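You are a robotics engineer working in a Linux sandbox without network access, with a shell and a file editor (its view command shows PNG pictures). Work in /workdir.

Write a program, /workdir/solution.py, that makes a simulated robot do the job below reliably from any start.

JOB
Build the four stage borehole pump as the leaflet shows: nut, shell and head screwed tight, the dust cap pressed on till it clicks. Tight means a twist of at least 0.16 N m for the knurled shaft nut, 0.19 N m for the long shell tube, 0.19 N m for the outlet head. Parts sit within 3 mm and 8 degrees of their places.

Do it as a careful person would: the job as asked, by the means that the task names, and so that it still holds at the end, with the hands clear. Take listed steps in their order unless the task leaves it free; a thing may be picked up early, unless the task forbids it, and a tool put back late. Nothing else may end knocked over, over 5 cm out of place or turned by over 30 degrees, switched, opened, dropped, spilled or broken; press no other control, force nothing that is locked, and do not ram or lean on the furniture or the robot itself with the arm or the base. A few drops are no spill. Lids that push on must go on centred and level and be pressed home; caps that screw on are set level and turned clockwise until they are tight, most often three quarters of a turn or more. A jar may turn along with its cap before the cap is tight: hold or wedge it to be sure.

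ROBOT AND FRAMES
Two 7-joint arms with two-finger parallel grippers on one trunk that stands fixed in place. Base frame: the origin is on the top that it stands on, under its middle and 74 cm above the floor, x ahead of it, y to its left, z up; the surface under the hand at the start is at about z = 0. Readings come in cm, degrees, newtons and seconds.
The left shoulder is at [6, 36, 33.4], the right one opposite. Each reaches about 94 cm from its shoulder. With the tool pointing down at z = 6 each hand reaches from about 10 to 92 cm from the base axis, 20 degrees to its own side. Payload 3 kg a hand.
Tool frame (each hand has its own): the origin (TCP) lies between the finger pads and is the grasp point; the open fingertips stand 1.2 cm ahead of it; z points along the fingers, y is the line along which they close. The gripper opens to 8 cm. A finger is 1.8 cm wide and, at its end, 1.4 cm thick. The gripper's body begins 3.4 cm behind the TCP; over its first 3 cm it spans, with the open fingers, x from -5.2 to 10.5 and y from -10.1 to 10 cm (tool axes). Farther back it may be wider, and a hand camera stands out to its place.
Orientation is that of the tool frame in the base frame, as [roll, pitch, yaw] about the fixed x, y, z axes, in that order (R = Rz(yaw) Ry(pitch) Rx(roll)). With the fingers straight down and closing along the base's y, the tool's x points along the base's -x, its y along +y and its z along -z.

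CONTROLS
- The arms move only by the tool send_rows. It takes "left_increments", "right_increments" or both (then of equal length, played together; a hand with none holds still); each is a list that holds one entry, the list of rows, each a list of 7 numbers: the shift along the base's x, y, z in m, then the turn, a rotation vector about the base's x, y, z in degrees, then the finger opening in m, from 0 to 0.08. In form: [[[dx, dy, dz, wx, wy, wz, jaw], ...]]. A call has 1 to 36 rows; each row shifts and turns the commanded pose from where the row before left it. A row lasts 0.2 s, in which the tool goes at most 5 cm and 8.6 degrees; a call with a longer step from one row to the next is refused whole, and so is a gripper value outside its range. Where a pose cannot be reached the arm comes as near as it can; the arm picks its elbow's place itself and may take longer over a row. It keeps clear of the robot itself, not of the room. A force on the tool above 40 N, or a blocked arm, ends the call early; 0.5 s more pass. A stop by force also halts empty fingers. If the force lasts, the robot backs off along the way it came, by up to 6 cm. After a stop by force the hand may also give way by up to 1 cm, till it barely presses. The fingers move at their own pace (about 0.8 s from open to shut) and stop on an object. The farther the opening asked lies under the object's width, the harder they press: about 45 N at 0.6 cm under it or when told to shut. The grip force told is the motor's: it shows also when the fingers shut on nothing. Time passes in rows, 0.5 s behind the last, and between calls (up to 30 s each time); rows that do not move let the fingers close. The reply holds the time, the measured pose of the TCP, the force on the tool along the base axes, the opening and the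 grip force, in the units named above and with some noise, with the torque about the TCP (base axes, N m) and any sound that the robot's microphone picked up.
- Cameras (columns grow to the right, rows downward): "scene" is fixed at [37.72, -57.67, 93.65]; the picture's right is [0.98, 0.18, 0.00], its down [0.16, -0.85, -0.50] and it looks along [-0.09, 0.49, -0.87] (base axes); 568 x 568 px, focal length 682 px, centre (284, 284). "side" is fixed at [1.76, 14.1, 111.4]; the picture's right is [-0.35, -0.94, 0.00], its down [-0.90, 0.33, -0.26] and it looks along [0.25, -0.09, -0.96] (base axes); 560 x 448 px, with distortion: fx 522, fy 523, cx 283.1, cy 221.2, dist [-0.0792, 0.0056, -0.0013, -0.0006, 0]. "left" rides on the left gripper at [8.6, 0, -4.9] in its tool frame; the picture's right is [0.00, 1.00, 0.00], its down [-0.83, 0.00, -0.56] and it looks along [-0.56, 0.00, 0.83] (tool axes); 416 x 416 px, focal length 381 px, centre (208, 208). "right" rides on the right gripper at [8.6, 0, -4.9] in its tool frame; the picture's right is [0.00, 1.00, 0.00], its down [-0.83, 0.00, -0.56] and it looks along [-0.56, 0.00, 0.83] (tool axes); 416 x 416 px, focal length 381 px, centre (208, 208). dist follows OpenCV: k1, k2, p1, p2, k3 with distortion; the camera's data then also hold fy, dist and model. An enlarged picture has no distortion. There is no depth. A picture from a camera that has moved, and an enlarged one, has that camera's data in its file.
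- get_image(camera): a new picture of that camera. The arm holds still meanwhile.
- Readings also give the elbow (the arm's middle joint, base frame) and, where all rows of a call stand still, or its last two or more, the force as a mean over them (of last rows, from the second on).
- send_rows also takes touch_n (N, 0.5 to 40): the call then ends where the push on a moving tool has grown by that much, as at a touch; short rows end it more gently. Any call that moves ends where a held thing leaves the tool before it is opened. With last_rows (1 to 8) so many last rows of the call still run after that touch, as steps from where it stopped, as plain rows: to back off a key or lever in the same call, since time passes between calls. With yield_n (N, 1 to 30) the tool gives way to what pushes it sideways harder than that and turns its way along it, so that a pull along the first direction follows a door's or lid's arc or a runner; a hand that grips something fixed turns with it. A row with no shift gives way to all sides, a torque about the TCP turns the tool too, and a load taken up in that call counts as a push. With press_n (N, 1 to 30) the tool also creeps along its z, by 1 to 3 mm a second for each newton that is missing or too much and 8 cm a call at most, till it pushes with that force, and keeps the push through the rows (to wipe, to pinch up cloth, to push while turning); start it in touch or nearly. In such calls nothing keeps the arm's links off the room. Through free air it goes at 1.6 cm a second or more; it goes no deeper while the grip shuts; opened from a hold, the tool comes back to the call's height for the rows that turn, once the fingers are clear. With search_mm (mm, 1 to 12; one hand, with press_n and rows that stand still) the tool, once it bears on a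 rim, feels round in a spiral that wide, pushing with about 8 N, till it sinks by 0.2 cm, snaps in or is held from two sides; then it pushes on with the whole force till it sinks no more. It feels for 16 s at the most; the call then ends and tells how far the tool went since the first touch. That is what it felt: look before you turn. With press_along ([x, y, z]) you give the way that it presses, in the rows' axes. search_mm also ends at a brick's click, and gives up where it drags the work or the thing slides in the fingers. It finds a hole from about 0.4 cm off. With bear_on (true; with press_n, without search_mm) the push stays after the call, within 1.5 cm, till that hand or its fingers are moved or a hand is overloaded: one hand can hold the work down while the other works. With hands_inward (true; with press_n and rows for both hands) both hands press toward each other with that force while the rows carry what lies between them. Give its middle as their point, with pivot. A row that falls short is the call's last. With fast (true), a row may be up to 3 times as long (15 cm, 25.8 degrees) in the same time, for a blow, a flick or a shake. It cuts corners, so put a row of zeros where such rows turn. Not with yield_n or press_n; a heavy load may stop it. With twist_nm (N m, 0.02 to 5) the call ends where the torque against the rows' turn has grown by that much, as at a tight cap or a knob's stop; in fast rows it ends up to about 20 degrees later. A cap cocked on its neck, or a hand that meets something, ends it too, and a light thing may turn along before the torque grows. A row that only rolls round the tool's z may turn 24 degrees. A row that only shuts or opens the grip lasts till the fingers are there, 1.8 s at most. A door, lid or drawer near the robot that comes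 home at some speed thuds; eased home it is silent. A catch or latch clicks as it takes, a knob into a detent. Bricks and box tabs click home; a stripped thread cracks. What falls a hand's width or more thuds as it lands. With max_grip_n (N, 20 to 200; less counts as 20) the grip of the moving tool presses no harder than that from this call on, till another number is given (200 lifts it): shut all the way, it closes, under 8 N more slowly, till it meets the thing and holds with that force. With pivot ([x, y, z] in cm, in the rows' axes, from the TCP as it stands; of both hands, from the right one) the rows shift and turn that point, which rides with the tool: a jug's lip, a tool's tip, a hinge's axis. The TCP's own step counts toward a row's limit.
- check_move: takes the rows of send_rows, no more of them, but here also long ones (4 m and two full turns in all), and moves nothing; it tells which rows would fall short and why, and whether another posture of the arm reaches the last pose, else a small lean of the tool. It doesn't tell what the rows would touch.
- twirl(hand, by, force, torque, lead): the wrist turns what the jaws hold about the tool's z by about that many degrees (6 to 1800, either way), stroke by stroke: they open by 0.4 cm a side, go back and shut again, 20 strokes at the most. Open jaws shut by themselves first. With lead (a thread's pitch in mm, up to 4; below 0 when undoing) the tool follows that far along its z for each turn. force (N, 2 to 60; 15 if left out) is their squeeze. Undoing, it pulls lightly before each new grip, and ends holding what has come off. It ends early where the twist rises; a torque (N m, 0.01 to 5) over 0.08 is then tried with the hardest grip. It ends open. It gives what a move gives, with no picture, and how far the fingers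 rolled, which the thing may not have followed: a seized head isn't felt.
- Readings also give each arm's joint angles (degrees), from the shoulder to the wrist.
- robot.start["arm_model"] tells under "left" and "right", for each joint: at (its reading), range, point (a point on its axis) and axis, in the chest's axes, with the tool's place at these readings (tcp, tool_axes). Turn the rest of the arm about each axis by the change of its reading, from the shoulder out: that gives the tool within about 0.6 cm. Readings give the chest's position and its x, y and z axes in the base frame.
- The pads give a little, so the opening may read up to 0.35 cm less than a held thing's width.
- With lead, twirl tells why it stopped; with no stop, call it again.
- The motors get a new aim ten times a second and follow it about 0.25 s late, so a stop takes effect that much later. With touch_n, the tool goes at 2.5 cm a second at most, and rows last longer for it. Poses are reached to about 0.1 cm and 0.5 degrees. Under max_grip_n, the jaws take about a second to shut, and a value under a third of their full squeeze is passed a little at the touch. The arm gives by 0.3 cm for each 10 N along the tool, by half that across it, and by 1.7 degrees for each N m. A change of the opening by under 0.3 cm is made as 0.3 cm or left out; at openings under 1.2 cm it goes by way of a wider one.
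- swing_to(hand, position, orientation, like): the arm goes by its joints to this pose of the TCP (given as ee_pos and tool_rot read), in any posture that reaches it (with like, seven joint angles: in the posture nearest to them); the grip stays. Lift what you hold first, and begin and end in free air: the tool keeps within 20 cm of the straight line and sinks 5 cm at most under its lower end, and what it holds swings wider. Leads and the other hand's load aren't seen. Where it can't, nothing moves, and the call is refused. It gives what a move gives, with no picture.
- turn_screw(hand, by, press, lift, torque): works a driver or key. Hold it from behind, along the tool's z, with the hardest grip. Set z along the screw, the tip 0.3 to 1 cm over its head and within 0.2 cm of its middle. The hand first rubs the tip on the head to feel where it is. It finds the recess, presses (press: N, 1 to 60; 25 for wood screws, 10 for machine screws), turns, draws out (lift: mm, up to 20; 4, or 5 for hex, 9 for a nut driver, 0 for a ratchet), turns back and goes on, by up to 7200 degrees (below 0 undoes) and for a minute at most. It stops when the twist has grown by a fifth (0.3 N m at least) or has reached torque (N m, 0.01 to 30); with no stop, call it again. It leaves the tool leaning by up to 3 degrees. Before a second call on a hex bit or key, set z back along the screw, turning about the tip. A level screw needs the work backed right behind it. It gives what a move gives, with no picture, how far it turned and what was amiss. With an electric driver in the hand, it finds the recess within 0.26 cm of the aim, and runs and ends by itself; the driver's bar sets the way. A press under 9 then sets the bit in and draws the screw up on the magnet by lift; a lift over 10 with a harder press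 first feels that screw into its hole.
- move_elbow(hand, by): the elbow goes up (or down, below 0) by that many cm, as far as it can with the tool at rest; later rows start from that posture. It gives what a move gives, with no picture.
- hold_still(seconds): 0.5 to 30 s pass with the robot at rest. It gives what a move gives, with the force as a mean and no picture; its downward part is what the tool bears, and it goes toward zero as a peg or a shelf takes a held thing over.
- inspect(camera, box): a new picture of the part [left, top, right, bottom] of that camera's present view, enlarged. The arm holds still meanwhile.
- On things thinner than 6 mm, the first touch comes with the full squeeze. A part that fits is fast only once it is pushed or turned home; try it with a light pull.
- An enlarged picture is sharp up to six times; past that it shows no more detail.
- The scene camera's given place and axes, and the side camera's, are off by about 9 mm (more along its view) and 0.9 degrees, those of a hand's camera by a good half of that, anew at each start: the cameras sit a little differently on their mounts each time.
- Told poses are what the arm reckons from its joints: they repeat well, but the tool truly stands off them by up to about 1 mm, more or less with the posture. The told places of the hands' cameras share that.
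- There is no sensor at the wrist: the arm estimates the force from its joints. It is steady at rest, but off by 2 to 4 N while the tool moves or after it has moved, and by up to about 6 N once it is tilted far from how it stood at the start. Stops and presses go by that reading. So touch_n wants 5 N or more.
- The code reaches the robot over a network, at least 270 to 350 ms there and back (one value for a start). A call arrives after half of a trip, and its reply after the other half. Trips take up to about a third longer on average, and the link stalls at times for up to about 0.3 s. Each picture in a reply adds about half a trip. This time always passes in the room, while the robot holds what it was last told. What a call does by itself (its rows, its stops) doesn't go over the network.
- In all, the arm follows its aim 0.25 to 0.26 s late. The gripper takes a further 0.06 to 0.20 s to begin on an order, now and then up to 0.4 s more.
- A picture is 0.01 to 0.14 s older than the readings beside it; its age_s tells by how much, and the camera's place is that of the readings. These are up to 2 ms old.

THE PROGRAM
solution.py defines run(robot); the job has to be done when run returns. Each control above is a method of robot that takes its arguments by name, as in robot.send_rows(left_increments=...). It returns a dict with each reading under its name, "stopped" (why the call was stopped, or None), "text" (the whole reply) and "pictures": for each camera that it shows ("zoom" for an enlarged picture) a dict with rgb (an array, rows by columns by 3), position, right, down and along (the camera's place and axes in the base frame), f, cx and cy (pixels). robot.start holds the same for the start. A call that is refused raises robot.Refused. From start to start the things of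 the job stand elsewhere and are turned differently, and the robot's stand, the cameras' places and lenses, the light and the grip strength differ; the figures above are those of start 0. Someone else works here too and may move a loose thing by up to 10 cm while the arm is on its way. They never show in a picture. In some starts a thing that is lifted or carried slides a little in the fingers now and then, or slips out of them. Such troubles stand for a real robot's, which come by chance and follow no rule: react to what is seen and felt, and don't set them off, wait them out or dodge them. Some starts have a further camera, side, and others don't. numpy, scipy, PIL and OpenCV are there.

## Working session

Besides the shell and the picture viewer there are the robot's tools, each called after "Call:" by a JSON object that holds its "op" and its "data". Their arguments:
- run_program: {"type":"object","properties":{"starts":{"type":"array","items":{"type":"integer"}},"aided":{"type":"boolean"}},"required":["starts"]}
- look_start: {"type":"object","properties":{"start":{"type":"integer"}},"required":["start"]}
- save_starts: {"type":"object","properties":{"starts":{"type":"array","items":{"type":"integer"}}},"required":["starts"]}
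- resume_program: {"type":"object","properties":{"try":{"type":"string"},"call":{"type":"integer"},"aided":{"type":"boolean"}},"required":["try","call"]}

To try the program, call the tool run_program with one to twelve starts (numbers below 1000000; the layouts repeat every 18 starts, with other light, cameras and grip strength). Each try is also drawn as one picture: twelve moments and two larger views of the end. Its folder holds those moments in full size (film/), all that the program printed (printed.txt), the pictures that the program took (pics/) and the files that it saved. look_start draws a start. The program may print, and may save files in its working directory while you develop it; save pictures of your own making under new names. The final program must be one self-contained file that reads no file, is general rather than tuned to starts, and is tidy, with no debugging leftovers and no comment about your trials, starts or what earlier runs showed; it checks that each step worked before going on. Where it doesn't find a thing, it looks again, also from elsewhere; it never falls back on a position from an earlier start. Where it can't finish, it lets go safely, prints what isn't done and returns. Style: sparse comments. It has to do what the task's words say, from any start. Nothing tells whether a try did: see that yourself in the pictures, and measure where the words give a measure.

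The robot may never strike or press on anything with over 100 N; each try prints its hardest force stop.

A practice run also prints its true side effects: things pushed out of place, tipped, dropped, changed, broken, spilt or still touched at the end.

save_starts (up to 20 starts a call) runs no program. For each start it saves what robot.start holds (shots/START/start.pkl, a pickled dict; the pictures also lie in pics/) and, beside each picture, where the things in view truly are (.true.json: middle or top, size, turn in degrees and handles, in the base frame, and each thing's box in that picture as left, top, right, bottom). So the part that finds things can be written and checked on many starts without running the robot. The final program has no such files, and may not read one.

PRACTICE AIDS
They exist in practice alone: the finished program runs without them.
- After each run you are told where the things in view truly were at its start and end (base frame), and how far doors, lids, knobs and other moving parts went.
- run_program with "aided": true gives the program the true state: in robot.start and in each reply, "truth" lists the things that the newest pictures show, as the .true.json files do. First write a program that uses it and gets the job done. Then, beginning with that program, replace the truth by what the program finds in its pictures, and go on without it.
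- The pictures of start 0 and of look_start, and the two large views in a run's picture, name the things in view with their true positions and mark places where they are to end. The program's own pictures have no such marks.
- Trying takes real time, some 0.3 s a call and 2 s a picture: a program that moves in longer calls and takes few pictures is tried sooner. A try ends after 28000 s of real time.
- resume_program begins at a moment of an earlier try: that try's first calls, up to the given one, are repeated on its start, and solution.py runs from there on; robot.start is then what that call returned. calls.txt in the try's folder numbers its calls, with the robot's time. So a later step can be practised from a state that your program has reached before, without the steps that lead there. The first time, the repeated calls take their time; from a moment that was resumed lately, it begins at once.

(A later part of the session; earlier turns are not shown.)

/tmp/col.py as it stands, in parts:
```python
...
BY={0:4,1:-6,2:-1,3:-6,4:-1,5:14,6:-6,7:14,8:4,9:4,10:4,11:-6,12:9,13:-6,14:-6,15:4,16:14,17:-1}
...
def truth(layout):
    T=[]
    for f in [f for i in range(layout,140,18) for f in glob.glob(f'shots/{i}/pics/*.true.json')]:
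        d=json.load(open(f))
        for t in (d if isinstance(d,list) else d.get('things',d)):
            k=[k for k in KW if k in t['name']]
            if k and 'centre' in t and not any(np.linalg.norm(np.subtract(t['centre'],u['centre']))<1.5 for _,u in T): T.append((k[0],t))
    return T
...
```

```bash
cd /workdir && cat src/j_job.py
```

```text
# ---------------------------------------------------------------- the job

STACK = ([('sleeve', 3.0)] + [(kind, SEAT + rise + STAGE * stage) for stage in range(4)
                              for kind, rise in (('bowl', 0), ('impeller', 0.5), ('diffuser', 1.4))] + [('bearing', SEAT + 4 * STAGE)])
# The height of the foot where the thread begins and where it ends, the pitch in mm, and the twist in N m to turn it with.
THREADS = {'nut': (17.8, 17.05, 1.25, 0.22), 'tube': (6.4, 5.9, 1.5, 0.3), 'head': (19.0, 18.5, 1.5, 0.3)}
VALVE_SEAT, CAP_SEAT = 19.3, 22.2
ORDER = [kind for kind, _ in STACK] + ['nut', 'tube', 'head', 'valve', 'cap']


class Fitter(Hands):
    def __init__(self, robot):
        super().__init__(robot)
        self.axis = self.yaw = None

    def note(self, fitted):
        self.fitted = fitted
        self.pump = pump_shape(fitted, self.phase)
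        x, y, _ = self.base[self.hand]
        self.room.pump = self.room.pump[:2] + [(x, y, SHAPES[kind].radius + 0.1, z + SHAPES[kind].height) for kind, z in fitted[-3:]]

    def pump_sight(self, picture, *covers):
        return sight(picture, self.pump, lambda x: (self.base[self.hand] + x[:3], turn([0, 0, self.base_yaw])), *covers)

    def on_axis(self, height):
        return self.pose_for(self.axis + height * UP, self.yaw)

    def height(self):
        """How high the held part's foot is."""
        p, R = self.pose(self.hand)
        return (p + R @ self.held.p - self.axis)[2]

    def align(self):
        """Looks at the held part and the pump, and holds the one just over the other; tells whether it was seen well."""
        hand, thing = self.hand, self.held
        picture = self.snap(hand)
        if not self.in_hand(picture):
            return False
        p, R = picture.tool
        edges = self.pump_sight(picture, (thing.shape, p + R @ thing.p, R @ thing.R))
        shift, support = fit([edges], np.zeros(3), [0.06, 0.06, 0.02], (0.12, 0.08, 0.05, 0.03))
        print('pump', shift.round(2), round(support, 2))  # dev
        self.axis = self.base[hand] + shift * (support > 0.25) + picture.drift
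        p, R = self.on_axis(self.pump.height + 0.5)
        if self.line(hand, p, R):
            return False
        self.trim(hand, p, R)
        return True

    def sink(self, height, step=0.2):
        """Lowers the held part's foot to a height; tells whether something stopped it."""
        hand = self.hand
        return self.line(hand, self.aim[hand][0] - (self.height() - height) * UP, step=step, touch_n=7)

    def rise(self, height):
        hand = self.hand
        return self.line(hand, self.aim[hand][0] + (height - self.height()) * UP, step=1.0, touch_n=15)

    def feel_down(self, goal, engaged):
        """Lowers the held part towards goal, working it past edges that it catches on above engaged."""
        hand, thing = self.hand, self.held
        twists, before = [10, -10, 20, -20, 30], np.inf
        for _ in range(9):
            self.sink(goal, 0.25)
            height = self.height()
            print('sunk', thing.kind, 'goal', round(goal, 2), 'at', round(height, 2), bool(self.last['stopped']))  # dev
            if height < engaged or not self.holds():
                break
            self.rise(height + 0.3)
            if thing.kind == 'impeller' and abs(height - HEX_TOP) < 0.4 and twists:
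                p, R = self.on_axis(height + 0.3)
                about, foot = turn([0, 0, twists.pop(0)]), self.axis + (height + 0.3) * UP
                self.line(hand, foot + about @ (p - foot), about @ R)
            elif height > before - 0.2:
                self.rows(hand, [np.zeros(6)] * 2, press_n=8, search_mm=3, press_along=[0, 0, -1])
                print('searched to', round(self.height(), 2))  # dev
                if self.height() < goal - 0.2:
                    self.rise(goal)
                if not engaged < self.height() < height - 0.2:
                    break
            before = height
        return self.holds() and self.height() < engaged

    def way_down(self, top, low):
        return self.way_to(lambda yaw: self.pose_for(self.base[self.hand] + low * UP, yaw), top - low, True)

    def at_pump(self):
        return np.hypot(*(self.pose(self.hand)[0] - self.base[self.hand])[:2]) < 7

    def insert(self, kind, leans, depths):
        """Fetches a part and lowers it into the pump; depths() gives the height to go for and that which has to be passed.
        Tells whether the part is still in hand there."""
        for _ in range(7):
            self.fetch(kind, leans)
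            top = self.pump.height + 2
            way = self.way_down(top, depths()[0])
            if way and self.carry(way[2]):
                self.axis, self.yaw = self.base[self.hand], way[1]
                for _ in range(2):
                    if not self.align():
                        break
                    if self.feel_down(*depths()):
                        return True
                    if not self.holds():
                        break
                    self.rise(top)
            if self.holds():
                self.set_down()
            elif self.at_pump():
                print('amiss: slipped at the pump')  # dev
                self.withdraw()
                return False
            else:
                self.search(kind, self.give_up())
        raise Trouble(f'the {kind} does not go in')

    def withdraw(self):
        hand, height = self.hand, self.height()
        top = max(self.pump.height, height + self.held.shape.height)
        self.let_go(opening_for(self.span) - 0.6)
        self.line(hand, self.aim[hand][0] + (top + 2 - height) * UP)

    def measure(self, kind, low, high):
        """Looks from two sides for a part on the pump with its foot between two heights.
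        Returns where the foot is from the base, the part's tilt and how well the pictures bear that out."""
        hand, shape = self.hand, SHAPES[kind]
        base, upright = self.base[hand], turn([0, 0, self.base_yaw + self.phase])
        self.room.pump.append((*base[:2], shape.radius + 0.1, high + shape.height))
        pictures = self.two_views(hand, base + (low + high + shape.height) / 2 * UP, max(17, self.pump.height - low + 13),
                                  (48, 56), max(5.5, (high - low + shape.height) / 2 + 2))

        def fitted(height):
            def pose(x):
                R = turn([x[6], x[7], 0]) @ upright @ turn([0, 0, x[8]])
                return base + height * UP + x[:3] + x[3:6] + (UP - R[:, 2]) * shape.height / 2, R

            own = [sight(picture, shape, pose, (self.pump, base, np.eye(3))) for picture in pictures]
            rest = [self.pump_sight(picture, (shape, *pose(np.zeros(9)))) for picture in pictures]
            x, _ = fit(own + rest, np.zeros(9), [0.06, 0.06, 0.03, 0.4, 0.4, 0.4, 6, 6, 8], (0.2, 0.12, 0.07, 0.04, 0.03))
            return height * UP + x[3:6], np.hypot(x[6], x[7]), np.concatenate([edges.support for edges in own] + [[0]]).mean()

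        foot, tilt, support = max(map(fitted, np.arange(low, high + 0.1, 0.5)), key=lambda result: result[2])
        print('measured', kind, (foot - low * UP).round(2), round(tilt, 1), round(support, 2))  # dev
        return foot, tilt, support

    def confirm(self, kind, seat):
        """Checks in pictures that a part sits in its place, and then counts it as fitted."""
        for _ in range(2):
            foot, tilt, support = self.measure(kind, seat, seat)
            if support > 0.42 and np.linalg.norm(foot - seat * UP) < 0.25 and tilt < 6:
                self.note(self.fitted + [(kind, seat)])
                return True
        print('amiss: not seated')  # dev
        return False

    def lowest(self, height):
        """How near to a height the held part's foot can be brought: the shaft's tip must not meet the hand."""
        for z in np.arange(SHAFT_TOP, height, -0.1):
            p, R = self.pose_for((z - 0.1) * UP, 0)
            if post_gaps(placed(HAND_BALLS, p, R), [(0, 0, 0.5, SHAFT_TOP)]).min() < 0.05:
                return z
        return height

    def reach_for(self, kind, height):
        """Lowers the open fingers round a part on the pump."""
        hand, self.span = self.hand, GRIPS[kind][0]
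        self.grip(hand, opening_for(self.span))
        for lean in (0, 45, 52):
            self.held = thing = Thing(kind, np.zeros(3))
            p, R = grasp_pose(thing, 0, lean)
            thing.p, thing.R = -p @ R, R.T
            low, top = self.lowest(height), max(self.pump.height, height + thing.shape.height) + 2
            way = self.way_down(top, low) if low < height + 0.9 else None
            if way:
                self.travel(hand, way[2])
                self.axis, self.yaw = self.base[hand], way[1]
                self.line(hand, *self.on_axis(top))
                self.sink(low, 0.4)
                return
        self.held = None
        raise Trouble(f'no way to take the {kind} off the pump')

    def lift_off(self):
        """Puts the part that the fingers are round back on the bench."""
        hand, kind = self.hand, self.held.kind
        self.grip(hand, 0, max_grip_n=200)
        if self.holds() and self.rise(self.pump.height + 2) and self.holds():
            raise Trouble(f'the {kind} sticks on the pump')
        if self.holds():
            self.note(self.fitted)
            self.load[hand] = self.held.balls()
            self.set_down()
        else:
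            self.withdraw()

    def reclaim(self, kind, seat, may_stay=False):
        """Gets a part that has gone amiss at the pump back among those on the bench, unless it drops into its place and may stay."""
        for _ in range(3):
            foot, tilt, support = self.measure(kind, seat, self.pump.height + 0.5)
            if support < 0.38:
                break
            if may_stay and foot[2] < seat + 0.2 and tilt < 6 and self.confirm(kind, seat):
                return
            self.reach_for(kind, foot[2])
            self.lift_off()
            if not self.missing()[kind]:
                return
        self.search(kind, self.base[self.hand])
        self.note(self.fitted)

    def put_on(self, kind, leans, seat, depths):
        for _ in range(4):
            if self.insert(kind, leans, depths):
                self.withdraw()
            if not self.confirm(kind, seat):
                self.reclaim(kind, seat, True)
            if (kind, seat) in self.fitted:
                return
        raise Trouble(f'the {kind} does not sit in its place')

    def thread_on(self, kind, seat):
        def depths():
            low = self.lowest(seat + (0.9 if kind == 'impeller' else 0.35))
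            return low, max(low + 0.3, HEX_TOP - 0.7) if kind == 'impeller' else low + 0.3

        leans = STEEP if kind == 'impeller' or seat > 13 else DEEP if seat < 11.5 else dict.fromkeys(STEEP, 3.0) | DEEP
        self.put_on(kind, leans, seat, depths)

    def centre_hand(self):
        """Opens the fingers a little and puts the tool's own axis on the pump's."""
        hand, thing = self.hand, self.held
        p, R = self.pose(hand)
        self.aim[hand] = p, R
        self.grip(hand, self.span + 1.2)
        thing.p, thing.R = thing.p * [0, 0, 1], np.diag([-1.0, 1.0, -1.0])
        p, R = np.r_[self.axis[:2], p[2]], downward(yaw_of(R))
        self.line(hand, p, R)
        self.trim(hand, p, R)

    def withstands(self):
        """Whether the part bears a firm twist. The reading with open fingers is the arm's own friction."""
        hand = self.hand
        self.grip(hand, 0, max_grip_n=200)
        peak = 0.0
        for _ in range(6):
            self.rows(hand, [np.r_[0, 0, 0, 0, 0, -1.0]] * 2)
            peak = max(peak, self.twist(hand))
            if peak > 0.5:
                break
        self.grip(hand, self.span + 1.2)
        print('withstands', peak, self.twist(hand))  # dev
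        return peak - max(self.twist(hand), 0.1) > 0.22

    def tighten(self, kind):
        """Screws the held part down; tells whether it got tight."""
        _, seat, lead, torque = THREADS[kind]
        for _ in range(8):
            self.centre_hand()
            left = np.clip((self.height() - seat) / lead * 3600 + 360, 360, 1080)
            reply = self.call('twirl', hand=self.hand, by=float(left), force=20, torque=torque, lead=lead)
            self.aim[self.hand] = self.pose(self.hand)
            print('twirled', kind, round(self.height(), 2))  # dev
            if (reply['stopped'] or 'twist' in reply['text'] or self.height() < seat - 0.2) and self.withstands():
                self.withdraw()
                if not self.confirm(kind, seat):
                    raise Trouble(f'the {kind} is tight, but not in its place')
                return True
            if self.height() < seat - 0.35:
                break
        return False

    def set_on_thread(self, kind):
        start, seat = THREADS[kind][:2]
        for _ in range(4):
            if self.insert(kind, LEVEL, lambda: (start - 0.9, start + 0.25)):
                return
            self.reclaim(kind, seat)
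        raise Trouble(f'the {kind} keeps slipping')

    def screw_on(self, kind):
        self.set_on_thread(kind)
        if not self.tighten(kind):
            raise Trouble(f'the {kind} does not get tight')

    def unscrew_tube(self):
        hand, (_, seat, lead, _) = self.hand, THREADS['tube']
        self.reach_for('tube', seat)
        for _ in range(4):
            self.centre_hand()
            self.call('twirl', hand=hand, by=-1260, force=25, torque=1.5, lead=-lead)
            self.aim[hand] = self.pose(hand)
            self.grip(hand, 0, max_grip_n=200)
            if not self.rise(self.height() + 1) and self.holds():
                break
        else:
            raise Trouble('the tube does not come off')
        self.note(self.fitted[:-1])
        self.lift_off()

    def close_shell(self):
        """Only one end of the tube takes the head, and both look alike: where the head sinks in flush, the tube is reversed."""
        start, flush = THREADS['head'][:2]
        for _ in range(4):
            self.screw_on('tube')
            self.set_on_thread('head')
            if self.height() > (start + flush) / 2:
                if self.tighten('head'):
                    return
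                self.sink(flush)
            print('amiss: wrong end')  # dev
            self.lift_off()
            if self.missing()['head']:
                self.reclaim('head', flush)
            self.unscrew_tube()
            if self.missing()['tube']:
                self.reclaim('tube', THREADS['tube'][1])
            self.fetch('tube', BACKWARD)
            self.set_down(90)
        raise Trouble('the head finds no thread in the tube')

    def press_cap(self):
        before = len(self.sounds)

        def clicked():
            return any('snap' in sound or 'click' in sound for sound in self.sounds[before:])

        for _ in range(4):
            if self.insert('cap', LEVEL, lambda: (CAP_SEAT - 0.3, CAP_SEAT + 0.45)):
                for force in (16, 23, 30):
                    if not clicked():
                        self.rows(self.hand, [np.zeros(6)] * 8, press_n=force)
                if not clicked():
                    self.line(self.hand, self.aim[self.hand][0] - 1.3 * UP, step=0.1)
                    self.rise(self.height() + 0.05)
                self.withdraw()
            if clicked() and self.confirm('cap', CAP_SEAT):
                return
            self.reclaim('cap', CAP_SEAT)
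        raise Trouble('the cap does not click on')

    def build(self):
        self.look_round()
        self.note([])
        for kind, seat in STACK:
            self.thread_on(kind, seat)
        self.screw_on('nut')
        self.close_shell()
        self.put_on('valve', LEVEL, VALVE_SEAT, lambda: (VALVE_SEAT + 0.5, VALVE_SEAT + 1))
        self.press_cap()

    def retire(self):
        """Leaves what is held on the pump or the bench, and takes the hands away."""
        if self.held and self.at_pump() and self.axis is not None and self.height() < self.pump.height:
            self.withdraw()
        elif self.held:
            self.set_down()
        for hand in (self.hand, HANDS[self.hand == 'left']):
            self.park(hand)


def run(robot):
    fitter = Fitter(robot)
    for step in (fitter.build, fitter.retire):
        try:
            step()
        except Trouble as trouble:
            print(f'Stopped: {trouble}.')
    left = ORDER[len(fitter.fitted):]
    print('Not fitted: ' + ', '.join(left) + '.' if left else 'The pump is built.')
```

```bash
cd /workdir && cat src/e_parts.py src/h_eyes.py
```

```text
# ---------------------------------------------------------------- the parts

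def polygon(radius, z, sides=6, phase=0.0):
    corners = [radius * heading(phase + 360 * i / sides) + z * UP for i in range(sides + 1)]
    return list(zip(corners, corners[1:]))


def ring(inner, outer, low, high):
    return [(inner, low), (outer, low), (outer, high), (inner, high)]


def dish(bore, floor, top):
    return [(bore, 0), (2.0, 0), (2.03, 0.2), (2.46, 0.2), (2.46, top), (2.2, top), (2.1, top - 0.07), (2.1, floor), (bore, floor)]


SEAT, STAGE, HEX_TOP, SHAFT_TOP, TUBE_LENGTH = 6.8, 2.2, 15.87, 18.2, 13.4
BASE_OUTLINE = [(0, 0.7), (2.82, 0.7), (2.82, 2.97), (2.46, 2.97), (2.46, 6.92), (2.38, 7.0), (2.18, 7.0), (2.1, 6.92), (2.1, SEAT), (0, SEAT)]
SHAFT_OUTLINE = [(0, SEAT), (0.45, SEAT), (0.45, 15.95), (0.4, 16.03), (0.4, 18.04), (0.3, SHAFT_TOP), (0, SHAFT_TOP)]
PLATE = polygon(5.5 * 2 ** 0.5, 0.7, 4, 45)
SHAPES = {
    'sleeve': Shape(ring(2.52, 2.7, 0, 2.79)),
    'bowl': Shape(dish(1.0, 0.5, 1.6)),
    'impeller': Shape([(0.5, 0), (1.85, 0), (1.85, 0.6), (0.8, 0.6), (0.8, 1.7), (0.74, 1.8), (0.5, 1.8)],
                      lines=polygon(0.565, 1.8), core=0.5),
    'diffuser': Shape(dish(0.87, 0.75, 1.0)),
    'bearing': Shape([(0.56, 0), (2.0, 0), (2.03, 0.2), (2.35, 0.2), (2.35, 0.51), (1.1, 0.51), (1.1, 1.4), (0.56, 1.4)]),
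    'nut': Shape(ring(0.44, 1.23, 0, 1.2)),
    'tube': Shape(ring(2.53, 2.74, 0, TUBE_LENGTH)),
    'head': Shape([(0.88, 0), (2.48, 0), (2.48, 0.8), (2.74, 0.8), (2.74, 1.36), (2.1, 1.36), (2.1, 4.2), (1.46, 4.2), (1.35, 4.1),
                   (1.35, 1.4), (0.88, 1.4)]),
    'valve': Shape([(0, 0), (0.8, 0), (0.8, 0.6), (1.21, 0.6), (1.21, 0.92), (0.6, 0.92), (0.6, 4.19), (0, 4.19)]),
    'cap': Shape([(0, 0), (1.3, 0), (1.3, 0.5), (1.85, 0.5), (1.85, 2.07), (0, 2.07)]),
}
# The width between the pads, and how high over the part's foot the fingers end.
GRIPS = {'sleeve': (5.4, 1.4), 'bowl': (4.92, 0.35), 'impeller': (1.6, 0.75), 'diffuser': (4.92, 0.2), 'bearing': (2.2, 0.68),
         'nut': (2.46, 0.2), 'tube': (5.48, TUBE_LENGTH - 2.6), 'head': (4.5, 2.0), 'valve': (1.2, 3.1), 'cap': (3.7, 0.8)}
# The width and the height at which a part is taken that does not stand upright, and the tilts at which it may lie.
WAISTS = {'sleeve': (5.4, 1.4, 90), 'bowl': (4.92, 0.9, 90, 180), 'impeller': (3.7, 0.3, 90, 131, 180), 'nut': (2.46, 0.6, 90),
          'diffuser': (4.92, 0.6, 90, 180), 'bearing': (4.7, 0.35, 144, 180), 'tube': (5.48, TUBE_LENGTH - 1.4, 90),
          'head': (5.48, 1.1, 103, 180), 'valve': (1.2, 2.9, 100), 'cap': (3.7, 1.3, 90, 180)}


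def hexagon(phase):
    top = polygon(0.52, HEX_TOP, phase=phase)
    return top + [(a, a * [1, 1, 0] + SEAT * UP) for a, _ in top]


def pump_shape(parts=(), phase=None):
    """The base with the parts (kind, height) that are on it."""
    outlines = [outline + [0, z] for kind, z in parts for outline in SHAPES[kind].outlines]
    return Shape(BASE_OUTLINE, SHAFT_OUTLINE, *outlines, lines=PLATE + ([] if phase is None else hexagon(phase)), core=0.45)


class Thing:
    """A part; p is the middle of its foot, the z of R its axis. While it is held, both are in the tool frame."""

    def __init__(self, kind, p, R=np.eye(3)):
        self.kind, self.shape, self.p, self.R = kind, SHAPES[kind], np.array(p, float), R
        self.either_way = kind in ('tube', 'sleeve', 'nut')
        self.studied, self.floor = False, 0.0

    def middle(self):
        return self.p + self.R[:, 2] * self.shape.height / 2

    def tilt(self):
        return np.degrees(np.arccos(np.clip(self.R[2, 2], -1, 1)))

    def upright(self):
        return self.tilt() < 4

    def span(self):
        return (GRIPS if self.upright() else WAISTS)[self.kind][0]

    def bearing(self):
        return np.degrees(np.arctan2(self.R[1, 2], self.R[0, 2]))

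    def swap_ends(self):
        self.p, self.R = self.p + self.shape.height * self.R[:, 2], self.R * [1, -1, -1]

    def balls(self):
        r, h = self.shape.radius, self.shape.height
        size = min(r, h / 2, 1.4)
        levels = np.linspace(size, h - size, int((h - 2 * size) / size + 1.9))
        return np.array([[*(self.p + self.R @ ((r - size) * heading(a) + z * UP)), size + 0.2]
                         for a in range(0, 360, 60) for z in levels])

    def overlaps(self, other):
        return any(np.hypot(x - u, y - v) < 0.6 * (r + s) for x, y, r, _ in self.posts() for u, v, s, _ in other.posts())

    def posts(self):
        r, h = self.shape.radius, self.shape.height
        top = self.middle()[2] + self.shape.sag(self.R * [1, -1, -1])
        if abs(self.R[2, 2]) > 0.95:
            return [(*self.middle()[:2], r, top)]
        ends = np.linspace(min(r / 2, h / 2), max(h - r / 2, h / 2), int(h / r) + 1)
        return [(*(self.p + t * self.R[:, 2])[:2], 1.1 * r, top) for t in ends]


def resting(kind, middle, tilt, bearing):
    R, shape = turn([0, 0, bearing]) @ turn([0, tilt, 0]), SHAPES[kind]
    return Thing(kind, np.r_[middle[:2], shape.sag(R)] - R[:, 2] * shape.height / 2, R)


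# ---------------------------------------------------------------- looking

SURVEY = [('right', 42, -14), ('right', 44, -42), ('right', 16, -44), ('right', 10, -14), ('right', 12, 14),
          ('left', 42, 14), ('left', 44, 42), ('left', 22, 42)]
SECOND_LOOK = [('left', 32, 46), ('left', 54, 32), ('left', 28, 24), ('left', 8, 22), ('left', 46, 2), ('right', 26, 0),
               ('right', 6, -22), ('right', 28, -28), ('right', 54, -30), ('right', 30, -50)]


def view_pose(target, bearing, elevation, distance):
    """The tool pose whose camera looks at the target."""
    R = downward(bearing, elevation - 55.8)
    return target - R @ (CAMERA_AT + distance * CAMERA_AXES[:, 2]), R


class Eyes(Body):
    def __init__(self, robot):
        super().__init__(robot)
        self.mount = {hand: np.zeros(6) for hand in HANDS}
        self.base = {}
        self.base_yaw, self.phase = 0.0, None
        self.hand, self.held = 'right', None
        self.fitted, self.pump = [], pump_shape()

    def use(self, hand):
        self.park(HANDS[hand == 'left'])
        self.hand = hand

    def snap(self, hand, around=None, half=None):
        """A picture from a hand's camera, enlarged round a point if one is given."""
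        self.call('hold_still', seconds=0.5)
        p, R = self.pose(hand)
        if around is None:
            reply = self.robot.get_image(camera=hand)
        else:
            seen = (around - p - R @ CAMERA_AT) @ R @ CAMERA_AXES
            size = np.clip(CAMERA_F * half / seen[2], 36, CAMERA_MIDDLE)
            u, v = np.clip(CAMERA_MIDDLE + CAMERA_F * seen[:2] / seen[2], size, 2 * CAMERA_MIDDLE - size)
            reply = self.robot.inspect(camera=hand, box=[int(c) for c in (u - size, v - size, u + size, v + size)])
        picture = Picture(next(iter(reply['pictures'].values())), self.mount[hand], self.width(hand))
        picture.hand, picture.drift = hand, p - picture.tool[0]
        other = HANDS[hand == 'left']
        picture.arms = np.vstack([self.arms[hand].shape(self.joints(hand))[2][:21], self.balls(other, self.joints(other))])
        return picture

    def vantage(self, hand, target, distance, elevations, bearings=range(0, 360, 30)):
        """Goes to the handiest pose from which the camera has a free view of the target."""
        arm, other = self.arms[hand], HANDS[hand == 'left']
        blockers = np.vstack([self.arms[other].shape(self.parked[other])[2], self.room.mast])
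        best = None
        for (rank, elevation), bearing in itertools.product(enumerate(elevations), bearings):
            p, R = view_pose(target, bearing, elevation, distance)
            if best and 0.5 * rank > best[0] or self.room.hand_gap(placed(hand_balls(8), p, R)) < 1.5:
                continue
            q, cost = self.postures(hand, p, R, 1.0, alone=True)
            if len(q):
                ray = np.linspace(np.r_[p + R @ CAMERA_AT, 0], np.r_[target, 0], 12)[2:]
                free = min(ball_gaps(ray, np.vstack([blockers, arm.shape(q[0])[2][:21]])).min(), 6,
                           3 * self.room.fixed_gaps(ray[:-2]).min())
                cost = cost[0] + 0.5 * rank + 0.3 * (6 - free) + np.abs(q[0] - self.joints(hand)).max() / 100
                if best is None or cost < best[0]:
                    best = cost, q[0]
        if best is None:
            raise Trouble(f'the {hand} camera has no view of {np.round(target)}')
        self.use(hand)
        self.travel(hand, best[1])

    def two_views(self, hand, target, distance, elevations, half):
        """Enlarged pictures of a place from two sides, or from one if the arm gets to no other."""
        self.vantage(hand, target, distance, elevations, range(0, 360, 20))
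        pictures = [self.snap(hand, target, half)]
        try:
            self.vantage(hand, target, distance, elevations, yaw_of(self.pose(hand)[1]) + np.array([-110, -90, -70, 70, 90, 110]))
        except Trouble:
            return pictures
        return pictures + [self.snap(hand, target, half)]

    def calibrate(self, hand, base):
        """Finds how the camera sits on its hand, and where that hand has the pump's axis."""
        ahead = np.degrees(np.arctan2(*(base - self.arms[hand].shoulder)[1::-1]))
        outward = -np.sign(ahead)
        pictures = []
        self.use(hand)
        for yaw, lean, height, back in ((90, 0, 0.5, 0), (0, 25, 13, 0), (-90, 0, 0.5, 0), (-20, -22, 0, 10)):
            for share, aside in itertools.product((1, 0.7, 0.4), (0, 25, -25)):
                R = downward(ahead + outward * yaw + aside, share * lean)
                q, _ = self.postures(hand, base + (SHAFT_TOP + 3 + share * height) * UP - back * heading(yaw_of(R)), R)
                if len(q):
                    self.travel(hand, q[0])
                    pictures.append(self.snap(hand, base + 9 * UP, 13))
                    break
        if len(pictures) < 3:
            raise Trouble(f'the {hand} hand does not get round the pump')

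        def sights(shape):
            return [Sight(picture, shape, lambda x, picture=picture: picture.relative(x[:3], turn([0, 0, x[3]]), x[4:]))
                    for picture in pictures]

        guess, leeway = np.r_[base[:2], 0, self.base_yaw, np.zeros(6)], np.array([1, 1, 0.01, 2, 1, 1, 1, 0.5, 0.5, 0.5])
        x, support = fit(sights(pump_shape()), guess, leeway, (0.7, 0.5, 0.35, 0.25, 0.15, 0.1, 0.06))
        if self.phase is None:
            phases = np.arange(0, 60, 3)
            marks = [fit(sights(Shape(SHAFT_OUTLINE, lines=hexagon(phase), core=0.45)), x, leeway / 100, [0.02])[1] for phase in phases]
            self.phase = phases[np.argmax(ndimage.gaussian_filter1d(marks, 1, mode='wrap'))]
            print('phase', self.phase, np.round(marks, 2))  # dev
        x, support = fit(sights(pump_shape((), self.phase)), x, leeway, (0.06, 0.04, 0.03), guess)
        print('calibrated', hand, x.round(3), support)  # dev
        if support < 0.3:
            raise Trouble(f'the {hand} camera does not make out the pump base')
        self.base[hand], self.base_yaw, self.mount[hand] = x[:3], x[3], x[4:]

    def views(self, views):
        """Pictures of the bench from high up, of those places that the arms get to."""
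        for hand, x, y in views:
            try:
                self.vantage(hand, np.array([x, y, 0.0]), 46, (85, 72, 60, 50))
            except Trouble:
                continue
            yield self.snap(hand)

    def missing(self):
        counts = Counter(NEEDED)
        counts.subtract([kind for kind, _ in self.fitted] + [thing.kind for thing in [*self.room.things, self.held] if thing])
        return +counts

    def sightings(self, pictures, kinds):
        """What the pictures show, in the usual poses, of parts that are not accounted for."""
        return [(mark, thing) for picture in pictures for mark, thing in find_things(picture, self.room, kinds)
                if not any(thing.overlaps(other) for other in self.room.things)]

    def bodies(self):
        return [(self.pump, self.base[self.hand], np.eye(3))] + [(thing.shape, thing.p, thing.R) for thing in self.room.things]

    def study(self, guess):
        """Looks closely at where a part seems to be; returns it as it rests there, or None."""
        size = np.hypot(guess.shape.radius, guess.shape.height / 2)
        for hand in (self.hand, HANDS[self.hand == 'left']):
            try:
                pictures = self.two_views(hand, guess.middle(), 17 + 2 * size, (58, 70, 48, 85), size + 3)
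                break
            except Trouble:
                continue
        else:
            return None
        covers = [body for body in self.bodies() if np.linalg.norm(body[1] - guess.middle()) < size + body[0].height + 3]
        thing, support = posed(guess.kind, pictures, guess.middle(), covers)
        middle = thing.middle()
        low = middle[2] - thing.shape.sag(thing.R)
        print('studied', thing.kind, middle.round(2), 'tilt', round(thing.tilt()), 'to', round(thing.bearing()), 'low', round(low, 2),  # dev
              round(support, 2), [plausible(thing, picture) for picture in pictures])  # dev
        known = any(np.linalg.norm(other.middle() - middle) < 0.8 for other in self.room.things if other.kind == thing.kind)
        if support < 0.4 or known or not -0.5 < low < 5 or not any(plausible(thing, picture) for picture in pictures):
            return None
        if abs(thing.R[2, 2]) > 0.997:
            thing.R = tipped(thing.R, UP, np.sign(thing.R[2, 2]) * UP)
        thing.floor = max(low * (low > 0.3), 0.7 * (self.room.off_plate(thing) < 1.2))
        thing.p = middle - low * (low <= 0.3) * UP - thing.R[:, 2] * thing.shape.height / 2
        thing.studied = True
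        return thing

    def search(self, kind, near=None):
        """Looks for a part that is missing, first round a place."""
        views, dismissed = SURVEY + SECOND_LOOK, []
        if near is not None:
            views = sorted(views, key=lambda view: np.hypot(view[1] - near[0], view[2] - near[1]))
            views = [(self.hand, *near[:2])] + views[:2] + [(HANDS[self.hand == 'left'], *near[:2])] + views[2:]
        for picture in self.views(views):
            guesses = sorted(self.sightings([picture], [kind]), key=lambda found: -found[0])[:2]
            strays = find_strays(picture, self.room, kind, self.bodies())
            print('strays', kind, [(round(s, 2), t.middle().round(1).tolist(), round(t.tilt())) for s, t in guesses + strays[:4]])  # dev
            for _, guess in guesses + strays[:2]:
                if not any(guess.overlaps(other) for other in dismissed):
                    thing = self.study(guess)
                    if thing:
                        self.room.things.append(thing)
                        return
                    dismissed.append(guess)
        raise Trouble(f'a {kind} is nowhere to be seen')

    def look_again(self, thing):
        """Finds out where and how a part really rests."""
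        self.room.things.remove(thing)
        seen = self.study(thing)
        if seen is None:
            return self.search(thing.kind, thing.middle())
        if seen.either_way and not seen.upright() and seen.R[:, 2] @ thing.R[:, 2] < 0:
            seen.swap_ends()
        seen.either_way = thing.either_way
        self.room.things.append(seen)

    def look_round(self):
        pictures = list(self.views(SURVEY))
        base = find_base(pictures)
        if base is None:
            base = find_base(list(self.views(SECOND_LOOK)))
        if base is None:
            raise Trouble('the pump base is nowhere to be seen')
        self.base_yaw = base[3]
        self.room.settle(base[:3], base[3])
        for hand in HANDS:
            self.calibrate(hand, base[:3])
        self.room.settle(self.base[self.hand], self.base_yaw)
        for picture in pictures:
            picture.p, picture.R = picture.mounted(self.mount[picture.hand])
        self.room.things = sort_out(self.sightings(pictures, NEEDED), NEEDED)
        print('found', len(self.room.things), self.missing())  # dev
        while self.missing():
            self.search(next(iter(self.missing())))
```

```bash
cd /workdir && for f in /tmp/lib.py /tmp/st.py /tmp/cov.py /tmp/col.py ev.sh lg.sh build.py keep/full.py xp3.py fake.py ed.py; do echo "#### $f"; cat $f; done; ls; ls runs 2>/dev/null | tail -30
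```

```text
#### /tmp/lib.py
import dev; dev.load(globals()); exec(open('/workdir/xp2.py').read())
from vis import *; from mont import montage
def pic(d,mount):
    return Picture(d['pic'],np.array(mount),d['r'][d['cam']+'_grip_width'])
def get(run,n): return [d for d in dev.shots(run) if d['n']==n][0]
import glob
def survey(i):
    r=f'015_start{i}' if i<6 else f'029_start{i}'
    S=[pickle.load(open(f,'rb')) for f in sorted(glob.glob(f'/workdir/runs/{r}/my/0*.pkl'))]
    return [pic(d,np.zeros(6)) for d in S]
def survey(i):
    r=f'015_start{i}' if i<6 else f'029_start{i}'
    S=[pickle.load(open(f,'rb')) for f in sorted(glob.glob(f'/workdir/runs/{r}/my/0*.pkl'))]
    st=pickle.load(open(f'/workdir/runs/{r}/my/start.pkl','rb')); arms={h:Arm(st,h) for h in HANDS}
    P=[pic(d,np.zeros(6)) for d in S]
    for p,d in zip(P,S): p.arms=np.vstack([arms[h].shape(np.array(d['r'][h+'_joint angles']))[2] for h in HANDS])
    return P,Room(arms)
#### /tmp/st.py
exec(open('/tmp/lib.py').read()); exec(open('fake.py').read())
_r=run
exec(open('xp3.py').read().split('def tr(')[0])
def load_state(run,n=None):
    fs=sorted(glob.glob(f'runs/{run}/my/state_*.pk')); f=fs[-1] if n is None else [x for x in fs if int(x[-7:-3])<=n][-1]
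    st=pickle.load(open(f'runs/{run}/my/start.pkl','rb')); r=Fake(st)
    k=int(f[-7:-3]); d=[x for x in sorted(glob.glob(f'runs/{run}/my/0*.pkl')) if int(x[-8:-4])<=k][-1]
    d=pickle.load(open(d,'rb'))
    b=restore(r,f)
    for h in HANDS: r.set(h,np.array(d['r'][h+'_joint angles']))
    b.last=r.state; return b
#### /tmp/cov.py
exec(open('/tmp/lib.py').read()); exec(open('fake.py').read())
import sys
def setup(by=4,n=12):
    st=pickle.load(open('shots/9/start.pkl','rb')); b=Fitter(Fake(st)); base=np.array([38.5,by,0])
    b.base={h:base for h in HANDS}; b.phase=0; b.room.settle(base,0); b.note(STACK[:n]); return b
def first(b,thing,leans):
    opening=opening_for(thing.span())
    for lean in leans:
        for yaw in range(0,360,10):
            p,R=grasp_pose(thing,yaw,lean)
            if b.room.hand_gap(placed(hand_balls(opening),p,R),thing)<0.25: continue
            for hand in HANDS:
                Q,_=b.postures(hand,p,R,0.25,skip=thing,opening=opening,alone=True)
                for q in Q[:6:2]:
                    if b.approach(hand,q,thing,opening) is not None: return lean,yaw,hand
#### /tmp/col.py
exec(open('/tmp/lib.py').read())
import json,re
BY={0:4,1:-6,2:-1,3:-6,4:-1,5:14,6:-6,7:14,8:4,9:4,10:4,11:-6,12:9,13:-6,14:-6,15:4,16:14,17:-1}
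KW={'sleeve':'sleeve','bowl':'bowl','impeller':'impeller','diffuser':'diffuser','bearing':'bearing','nut':'nut','tube':'tube','head':'head','valve':'valve','cap':'cap'}
def truth(layout):
    T=[]
    for f in [f for i in range(layout,140,18) for f in glob.glob(f'shots/{i}/pics/*.true.json')]:
        d=json.load(open(f))
        for t in (d if isinstance(d,list) else d.get('things',d)):
            k=[k for k in KW if k in t['name']]
            if k and 'centre' in t and not any(np.linalg.norm(np.subtract(t['centre'],u['centre']))<1.5 for _,u in T): T.append((k[0],t))
    return T
def runs():
    seen={}
    for r in sorted(glob.glob('runs/0*_start*')):
        n=int(r.split('start')[1])
        if int(r[5:8])>=15 and os.path.exists(r+'/my/0004.pkl') and os.path.exists(r+'/my/0021.pkl') or int(r[5:8])>=38: seen[n]=r
    return seen
def first_pics(r,count=8):
    S=[pickle.load(open(f,'rb')) for f in sorted(glob.glob(r+'/my/0*.pkl'))[:count]]
    st=pickle.load(open(r+'/my/start.pkl','rb')); arms={h:Arm(st,h) for h in HANDS}
    P=[pic(d,np.zeros(6)) for d in S]
    for p,d in zip(P,S):
        p.hand=d['cam']; p.arms=np.vstack([arms[h].shape(np.array(d['r'][h+'_joint angles']))[2][:21 if h==p.hand else 99] for h in HANDS])
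    return [p for p in P if p.f<400],Room(arms)
import os
#### ev.sh
# events of a run
grep -v "^  \[\|^   tight\|^pump\|^found\|fingers rolled\|strokes\|^phase\|^calibrated\|>> stopped in row.*as was asked" runs/$1*/my/log.txt | cut -c1-${2:-150}
#### lg.sh
# compact log of a run
grep -v "get_image\|hold_still\|check every" runs/$1*/my/log.txt | cut -c1-230 | sed 's/send_rows//; s/d\[0.0, 0.0, 0.0\]//; s/w\[-*0.0, -*0.0, -*0.0\]//; s/; the commanded pose.*//; s/ Tz[-0-9.]*//'
#### build.py
import dev,sys,re
s=dev.source()
s=''.join(l for l in s.splitlines(True) if not l.rstrip().endswith('# dev'))
open(sys.argv[1] if len(sys.argv)>1 else '/workdir/solution.py','w').write(s.rstrip('\n')+'\n')
#### keep/full.py
import sys; sys.path.insert(0,'/workdir')
import dev; dev.load(globals()); exec(open('/workdir/xp3.py').read())
#### xp3.py
# development harness: logs, state snapshots and truth beside the real program
import pickle,time,traceback
np.set_printoptions(precision=2,suppress=True,linewidth=170)
KEEP=('mount','base','base_yaw','phase','hand','held','fitted','span','aim','jaw','load','room','axis','yaw','pump')
LONG={'sleeve':'sleeve','bowl':'bowl','impeller':'impeller','diffuser':'diffuser','bearing':'bearing','nut':'nut','tube':'tube','head':'head','valve':'valve','cap':'cap'}
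def save(b,label):
    def flat(t): return t and {k:v for k,v in vars(t).items() if k!='shape'}
    d={k:getattr(b,k) for k in KEEP if k not in('room','held','empty','pump')}
    d['room']={k:v for k,v in vars(b.room).items() if k not in('arms','things')}; d['things']=[flat(t) for t in b.room.things]; d['held']=flat(b.held)
    d['arm_model']=b.robot.start['arm_model']
    pickle.dump(d,open(f'my/state_{b.robot.n:04d}.pk','wb')); print(f'## state {b.robot.n} {label} t={b.last["t"]} real={time.time()-b.robot.t0:.0f} cpu={time.process_time():.0f}')
def restore(robot,f):
    d=pickle.load(open(f,'rb')); robot.start['arm_model']=d.pop('arm_model'); b=Fitter(robot)
    def thing(t):
        if t: u=Thing(t['kind'],t['p'],t['R']); vars(u).update(t); return u
    vars(b.room).update(d.pop('room')); b.room.things=[thing(t) for t in d.pop('things')]; b.held=thing(d.pop('held')); vars(b).update(d)
    b.note(b.fitted); return b
def tr(b,kind,near=None):
    T=[t for t in getattr(b.robot,'__dict__').get('truth') or [] if kind in t['name'] and 'centre' in t]
    if near is not None: T=sorted(T,key=lambda t:np.linalg.norm(t['centre']-near))[:1]
    for t in T: print('    TRUE',t['name'],t['centre'],t['yaw'],t.get('tilt'),t.get('foot_top_z'))
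def hook(cls,name,before=None,after=None):
    f=getattr(cls,name)
    def g(self,*a,**k):
        if before: before(self,*a)
        r=f(self,*a,**k)
        if after: after(self,*a)
        return r
    setattr(cls,name,g)
def tag(b,kind,*a): b.robot.tag=kind; save(b,kind)
hook(Fitter,'insert',tag); hook(Fitter,'unscrew_tube',lambda b:tag(b,'unscrew'))
hook(Eyes,'study',None,lambda b,g:tr(b,g.kind,g.middle()))
hook(Fitter,'measure',None,lambda b,kind,seat,high:tr(b,kind,b.base[b.hand]+(seat+SHAPES[kind].height/2)*UP))
hook(Hands,'in_hand',None,lambda b,p:b.held.kind in('tube','impeller') and tr(b,b.held.kind,b.pose(b.hand)[0]))
hook(Hands,'take',lambda b,t,g:t.kind=='tube' and print('    tube end',t.R[:,2]))
_Trouble=Trouble.__init__
def guarded(robot,f,calls=3000,seconds=5000):
    con=dev.tofile(); robot=dev.Spy(robot,calls=calls,seconds=seconds)
    try: f(robot)
    except BaseException: traceback.print_exc(file=sys.stdout)
    print('## end',robot.n,f'real={time.time()-robot.t0:.0f} cpu={time.process_time():.0f}'); sys.stdout.flush()
    L=open('my/log.txt').read().splitlines(); sys.stdout=con
    print('\n'.join([l for l in L if l.startswith(('amiss','Stopped','Not fitted','The pump','Traceback','## end')) or 'heard' in l][-14:]))
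_run=run
def run(robot): guarded(robot,_run)
#### fake.py
# kinematic stand-in for planning tests
class Fake:
    class Refused(Exception): pass
    def __init__(s,start,verbose=False):
        s.start=start; s.state={k:v for k,v in start.items() if k not in('pictures','truth')}; s.arms={h:Arm(start,h) for h in HANDS}; s.n=0; s.verbose=verbose; s.tag=''
        for h in HANDS: s.set(h,np.array(start[h+'_joint angles']))
    def set(s,h,q):
        p,R,_=s.arms[h].shape(q); s.state=dict(s.state,**{h+'_joint angles':q,h+'_ee_pos':p,h+'_tool_rot':Rotation.from_matrix(R).as_euler('xyz',degrees=True)}); s.n+=1
        if s.verbose: print('   ',h,p.round(0),q.round(0))
        return s.state
    def swing_to(s,hand,position,orientation,like): return s.set(hand,np.array(like))
    def hold_still(s,seconds): return s.state
    def send_rows(s,**k):
        h='left' if 'left_increments' in k else 'right'; rows=np.array(k[h+'_increments'][0]); q=np.array(s.state[h+'_joint angles']); p,R,_=s.arms[h].shape(q)
        way=s.arms[h].follow(q,p+100*rows[:,:3].sum(0),turn(rows[:,3:6].sum(0))@R); assert way is not None
        s.state[h+'_grip_width']=rows[-1,6]*100
        return s.set(h,way[-1])
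#### ed.py
def sub(f,a,b,n=1):
    s=open(f'/workdir/src/{f}.py').read(); assert a in s,(f,a); open(f'/workdir/src/{f}.py','w').write(s.replace(a,b) if n==0 else s.replace(a,b,n))
def cut(f,a,b,new):
    s=open(f'/workdir/src/{f}.py').read(); i=s.index(a); j=s.index(b,i) if b else len(s); open(f'/workdir/src/{f}.py','w').write(s[:i]+new+s[j:])
__pycache__
build.py
dev.py
ed.py
ev.sh
fake.py
keep
kin.py
lg.sh
lib.py
mont.py
pics
runs
shots
show.py
solution.py
src
start0
v
vis.py
xp.py
xp2.py
xp3.py
029_start8
029_start9
030_start0
031_start0
032_start0
033_start0
034_start1
035_start18
035_start22
035_start27
036_start0
036_start1
036_start2
036_start3
037_start0
037_start1
038_start36
038_start43
038_start44
038_start45
038_start47
038_start50
039_start38
039_start39
039_start51
039_start52
039_start53
039_start61
039_start62
039_start63
```

```bash
cd /workdir && cat > /tmp/a.py <<'E'
exec(open('/tmp/col.py').read())
for L in range(18):
    T=truth(L)
    print(L,len(T),[(k,np.round(t['centre'][:2],1).tolist()) for k,t in T if np.hypot(*t['centre'][:2])<20 or (t['centre'][0]>44 and abs(t['centre'][1]-BY[L])<14)])
E
python3 /tmp/a.py; ls runs/039_start52; sh ev.sh 039_start52 | tail -50
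```

```text
0 16 [('bowl', [11.4, -8.1]), ('impeller', [47.3, -5.7]), ('bowl', [11.3, 6.8])]
1 16 [('diffuser', [12.3, 6.1])]
2 16 [('impeller', [48.2, 7.1]), ('impeller', [48.6, -6.9]), ('diffuser', [17.1, -5.9])]
3 16 [('diffuser', [48.5, -10.9]), ('bowl', [10.8, 15.7]), ('diffuser', [47.7, -19.3]), ('nut', [16.6, 9.2])]
4 16 [('bowl', [19.7, -2.1]), ('impeller', [11.8, -11.7]), ('bowl', [48.4, -10.9])]
5 16 [('sleeve', [47.1, 12.6]), ('impeller', [8.7, 12.0]), ('bowl', [45.1, 27.4])]
6 16 [('nut', [47.4, -3.9])]
7 16 [('bearing', [13.3, 13.0]), ('valve', [12.1, 2.1])]
8 16 [('impeller', [18.1, 1.9]), ('diffuser', [9.2, 8.8]), ('diffuser', [49.2, 7.3]), ('valve', [48.9, -9.1])]
9 16 [('sleeve', [8.7, 17.5]), ('bowl', [17.5, 8.7]), ('diffuser', [47.3, 8.3]), ('valve', [49.9, -5.6])]
10 16 [('diffuser', [14.4, -0.9]), ('bearing', [13.7, -14.4]), ('valve', [47.7, 5.3])]
11 16 [('sleeve', [12.1, 0.9]), ('bowl', [8.0, 16.7]), ('diffuser', [9.4, -16.2]), ('bearing', [48.2, 3.5])]
12 16 [('sleeve', [15.6, 12.0]), ('bowl', [13.9, -4.1]), ('impeller', [49.4, 4.6]), ('diffuser', [48.0, 17.2]), ('diffuser', [10.4, -15.2])]
13 16 [('impeller', [49.0, -7.5]), ('valve', [11.4, -11.5]), ('nut', [49.5, 6.8])]
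14 16 [('sleeve', [16.6, -10.9]), ('bowl', [12.7, 2.7]), ('impeller', [6.2, -12.3])]
15 16 [('bowl', [10.2, 15.7]), ('diffuser', [47.7, 14.7]), ('bearing', [49.1, 4.7]), ('valve', [12.4, -15.3])]
16 16 [('bowl', [47.5, 15.7]), ('impeller', [10.4, 0.8])]
17 16 [('sleeve', [16.5, -5.1]), ('bowl', [14.5, 8.8]), ('impeller', [49.0, -1.4]), ('bowl', [47.7, 9.6])]
calls.txt
film
film.png
my
pics
printed.txt
solution.py
in hand bowl [ 0.05 -0.02 -0.09  0.16  0.41  0.62] 0.64
sunk bowl goal 13.8 at 13.7 False
measured bowl [ 0.01 -0.01 -0.01] 0.2 0.71
    TRUE stage bowl [38.5, 14.0, 14.1] -118.0 0 [13.3, 15.0]
## state 384 impeller t=804.1 real=623 cpu=120
== drag impeller [8. 0. 0.] left [ -41. -125.    1.]
   poses [(8.5, 0.66, 1), (8.5, 0.66, 1), (8.5, 0.66, 1), (8.5, 0.66, 1), (8.1, 0.64, 1), (-1.5, 0.8, 180), (-1.5, 0.8, 180)]
studied impeller [10.35  0.83  0.93] tilt 1 to 153 low 0.01 0.66 [True, True]
    TRUE stage impeller [10.3, 0.8, 0.9] 117.0 0 [0.0, 1.8]
== drag impeller [8. 0. 0.] left [-158.  -35.   46.]
   poses [(7.9, 0.64, 0), (7.8, 0.64, 0), (7.8, 0.64, 0), (7.7, 0.63, 0), (-1.3, 0.2, 102), (-1.8, 0.8, 180), (-1.8, 0.8, 180)]
studied impeller [10.3   0.81  0.89] tilt 0 to 178 low -0.03 0.64 [True, True]
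    TRUE stage impeller [10.3, 0.8, 0.9] 117.0 0 [0.0, 1.8]
== drag impeller [8. 0. 0.] right [-158.  -35.   46.]
   poses [(7.6, 0.62, 0), (7.6, 0.62, 0), (7.5, 0.62, 0), (7.5, 0.62, 0), (7.5, 0.62, 0), (-2.0, 0.78, 180), (-2.0, 0.78, 180)]
studied impeller [10.2   0.71  0.92] tilt 0 to 171 low 0.0 0.62 [True, True]
    TRUE stage impeller [10.3, 0.9, 0.9] 117.0 0 [0.0, 1.8]
== drag impeller [ 6.1 -5.1  0. ] left [  57. -119.    7.]
   poses [(-1.9, 0.18, 102), (-2.9, 0.07, 157), (-2.9, 0.07, 157), (-3.0, 0.08, 159), (-3.2, 0.1, 141), (-4.3, 0.02, 112), (-4.5, 0.05, 11)]
studied impeller [13.05 -5.    1.9 ] tilt 102 to 0 low 0.15 0.18 [False, False]
    TRUE stage impeller [10.2, 0.8, 0.9] 116.0 0 [0.0, 1.8]
strays impeller [(np.float64(0.97), [10.2, 0.7, 0.9], 0), (np.float32(0.79), [10.4, 0.7, 0.9], 180), (np.float32(0.17), [30.7, -10.3, 1.2], 131)]
   poses [(7.7, 0.62, 0), (7.7, 0.62, 0), (7.7, 0.62, 0), (7.7, 0.62, 0), (7.7, 0.62, 0), (-2.2, 0.76, 180), (-2.3, 0.75, 180)]
studied impeller [10.24  0.73  0.91] tilt 0 to 132 low -0.01 0.62 [True, True]
    TRUE stage impeller [10.2, 0.8, 0.9] 116.0 0 [0.0, 1.8]
== drag impeller [ 6.1 -5.1  0. ] right [  57. -119.    7.]
   poses [(-2.9, 0.05, 125), (-6.1, 0.07, 136), (-7.5, 0.05, 22), (-8.2, 0.11, 93), (-8.4, 0.05, 21), (-8.5, 0.05, 22), (-9.1, 0.06, 154)]
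studied impeller [14.1  -2.19  1.36] tilt 125 to 73 low 0.01 0.05 [False, False]
    TRUE stage impeller [10.2, 0.5, 0.9] 116.0 0 [0.0, 1.8]
strays impeller [(np.float64(1.04), [10.2, 0.3, 0.9], 0), (np.float32(0.8), [10.0, 0.4, 1.2], 131), (np.float32(0.19), [7.0, 27.9, 1.2], 131), (np.flo
   poses [(7.2, 0.6, 0), (7.2, 0.6, 0), (7.2, 0.6, 0), (7.2, 0.6, 0), (7.0, 0.59, 0), (-1.0, 0.31, 9), (-1.4, 0.24, 111)]
studied impeller [10.11  0.33  0.93] tilt 0 to 167 low 0.02 0.6 [True, True]
    TRUE stage impeller [10.2, 0.5, 0.9] 116.0 0 [0.0, 1.8]
   poses [(7.5, 0.61, 1), (7.5, 0.61, 1), (7.5, 0.61, 1), (7.5, 0.61, 1), (7.3, 0.61, 1), (-0.8, 0.27, 168), (-1.1, 0.25, 110)]
studied impeller [10.12  0.34  0.94] tilt 1 to 152 low 0.02 0.61 [True, True]
    TRUE stage impeller [10.2, 0.5, 0.9] 116.0 0 [0.0, 1.8]
== drag impeller [ 6.1 -5.1  0. ] left [  57. -119.    7.]
   poses [(8.4, 0.66, 1), (8.4, 0.66, 1), (8.3, 0.65, 1), (8.3, 0.65, 1), (8.3, 0.65, 1), (-0.2, 0.25, 107), (-1.9, 0.79, 180)]
studied impeller [10.11  0.38  0.9 ] tilt 1 to 169 low -0.02 0.66 [True, True]
    TRUE stage impeller [10.1, 0.4, 0.9] 115.0 0 [0.0, 1.8]
== drag impeller [ 6.1 -5.1  0. ] right [  57. -119.    7.]
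   poses [(6.9, 0.59, 0), (6.9, 0.59, 0), (6.9, 0.59, 0), (6.9, 0.59, 0), (6.9, 0.58, 0), (-0.8, 0.24, 109), (-2.9, 0.72, 180)]
studied impeller [9.98 0.03 0.92] tilt 0 to -176 low 0.01 0.59 [True, True]
    TRUE stage impeller [10.1, 0.2, 0.9] 115.0 0 [0.0, 1.8]
   poses [(7.4, 0.61, 1), (7.4, 0.61, 1), (7.4, 0.61, 1), (7.4, 0.61, 1), (7.4, 0.61, 1), (-1.3, 0.24, 110), (-1.4, 0.3, 10)]
studied impeller [10.04  0.03  0.98] tilt 1 to 157 low 0.06 0.61 [True, True]
    TRUE stage impeller [10.1, 0.2, 0.9] 115.0 0 [0.0, 1.8]
Stopped: no way to take the impeller.
Not fitted: impeller, diffuser, bearing, nut, tube, head, valve, cap.
## end 530 real=871 cpu=197
```

Call:
{"op": "look_start", "data": {"start": 16}}

```text
t: 0.0
left_ee_pos: [40.69, 44.01, 39.14]
left_tool_rot: [180.0, 0.0, -180.0]
left_contact_force: [0.0, 0.0, 0.0]
left_wrist_torque: [0.0, 0.0, 0.0]
left_grip_width: 8.0
left_finger_force: 0.0
left_joint angles: [-11.7, -36.8, -1.1, 144.5, -0.7, 72.3, -12.4]
left_elbow: [-6.11, 33.62, 63.6]
right_ee_pos: [51.44, 0.78, 44.11]
right_tool_rot: [-179.9, -0.1, -179.9]
right_contact_force: [0.0, 0.0, 0.0]
right_wrist_torque: [0.0, 0.0, 0.0]
right_grip_width: 8.0
right_finger_force: 0.1
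right_joint angles: [33.6, 4.0, 5.6, 97.4, -0.4, 78.7, 39.1]
right_elbow: [14.2, -29.63, 64.3]
chest position: [0.0, 0.0, 33.42]
chest axes: [[1.0, -0.0002, 0.0], [0.0002, 1.0, 0.0], [0.0, 0.0, 1.0]]
pictures: runs/042_start16/pics/000_scene.png, runs/042_start16/pics/000_right.png, runs/042_start16/pics/000_left.png, runs/042_start16/pics/000_side.png
```

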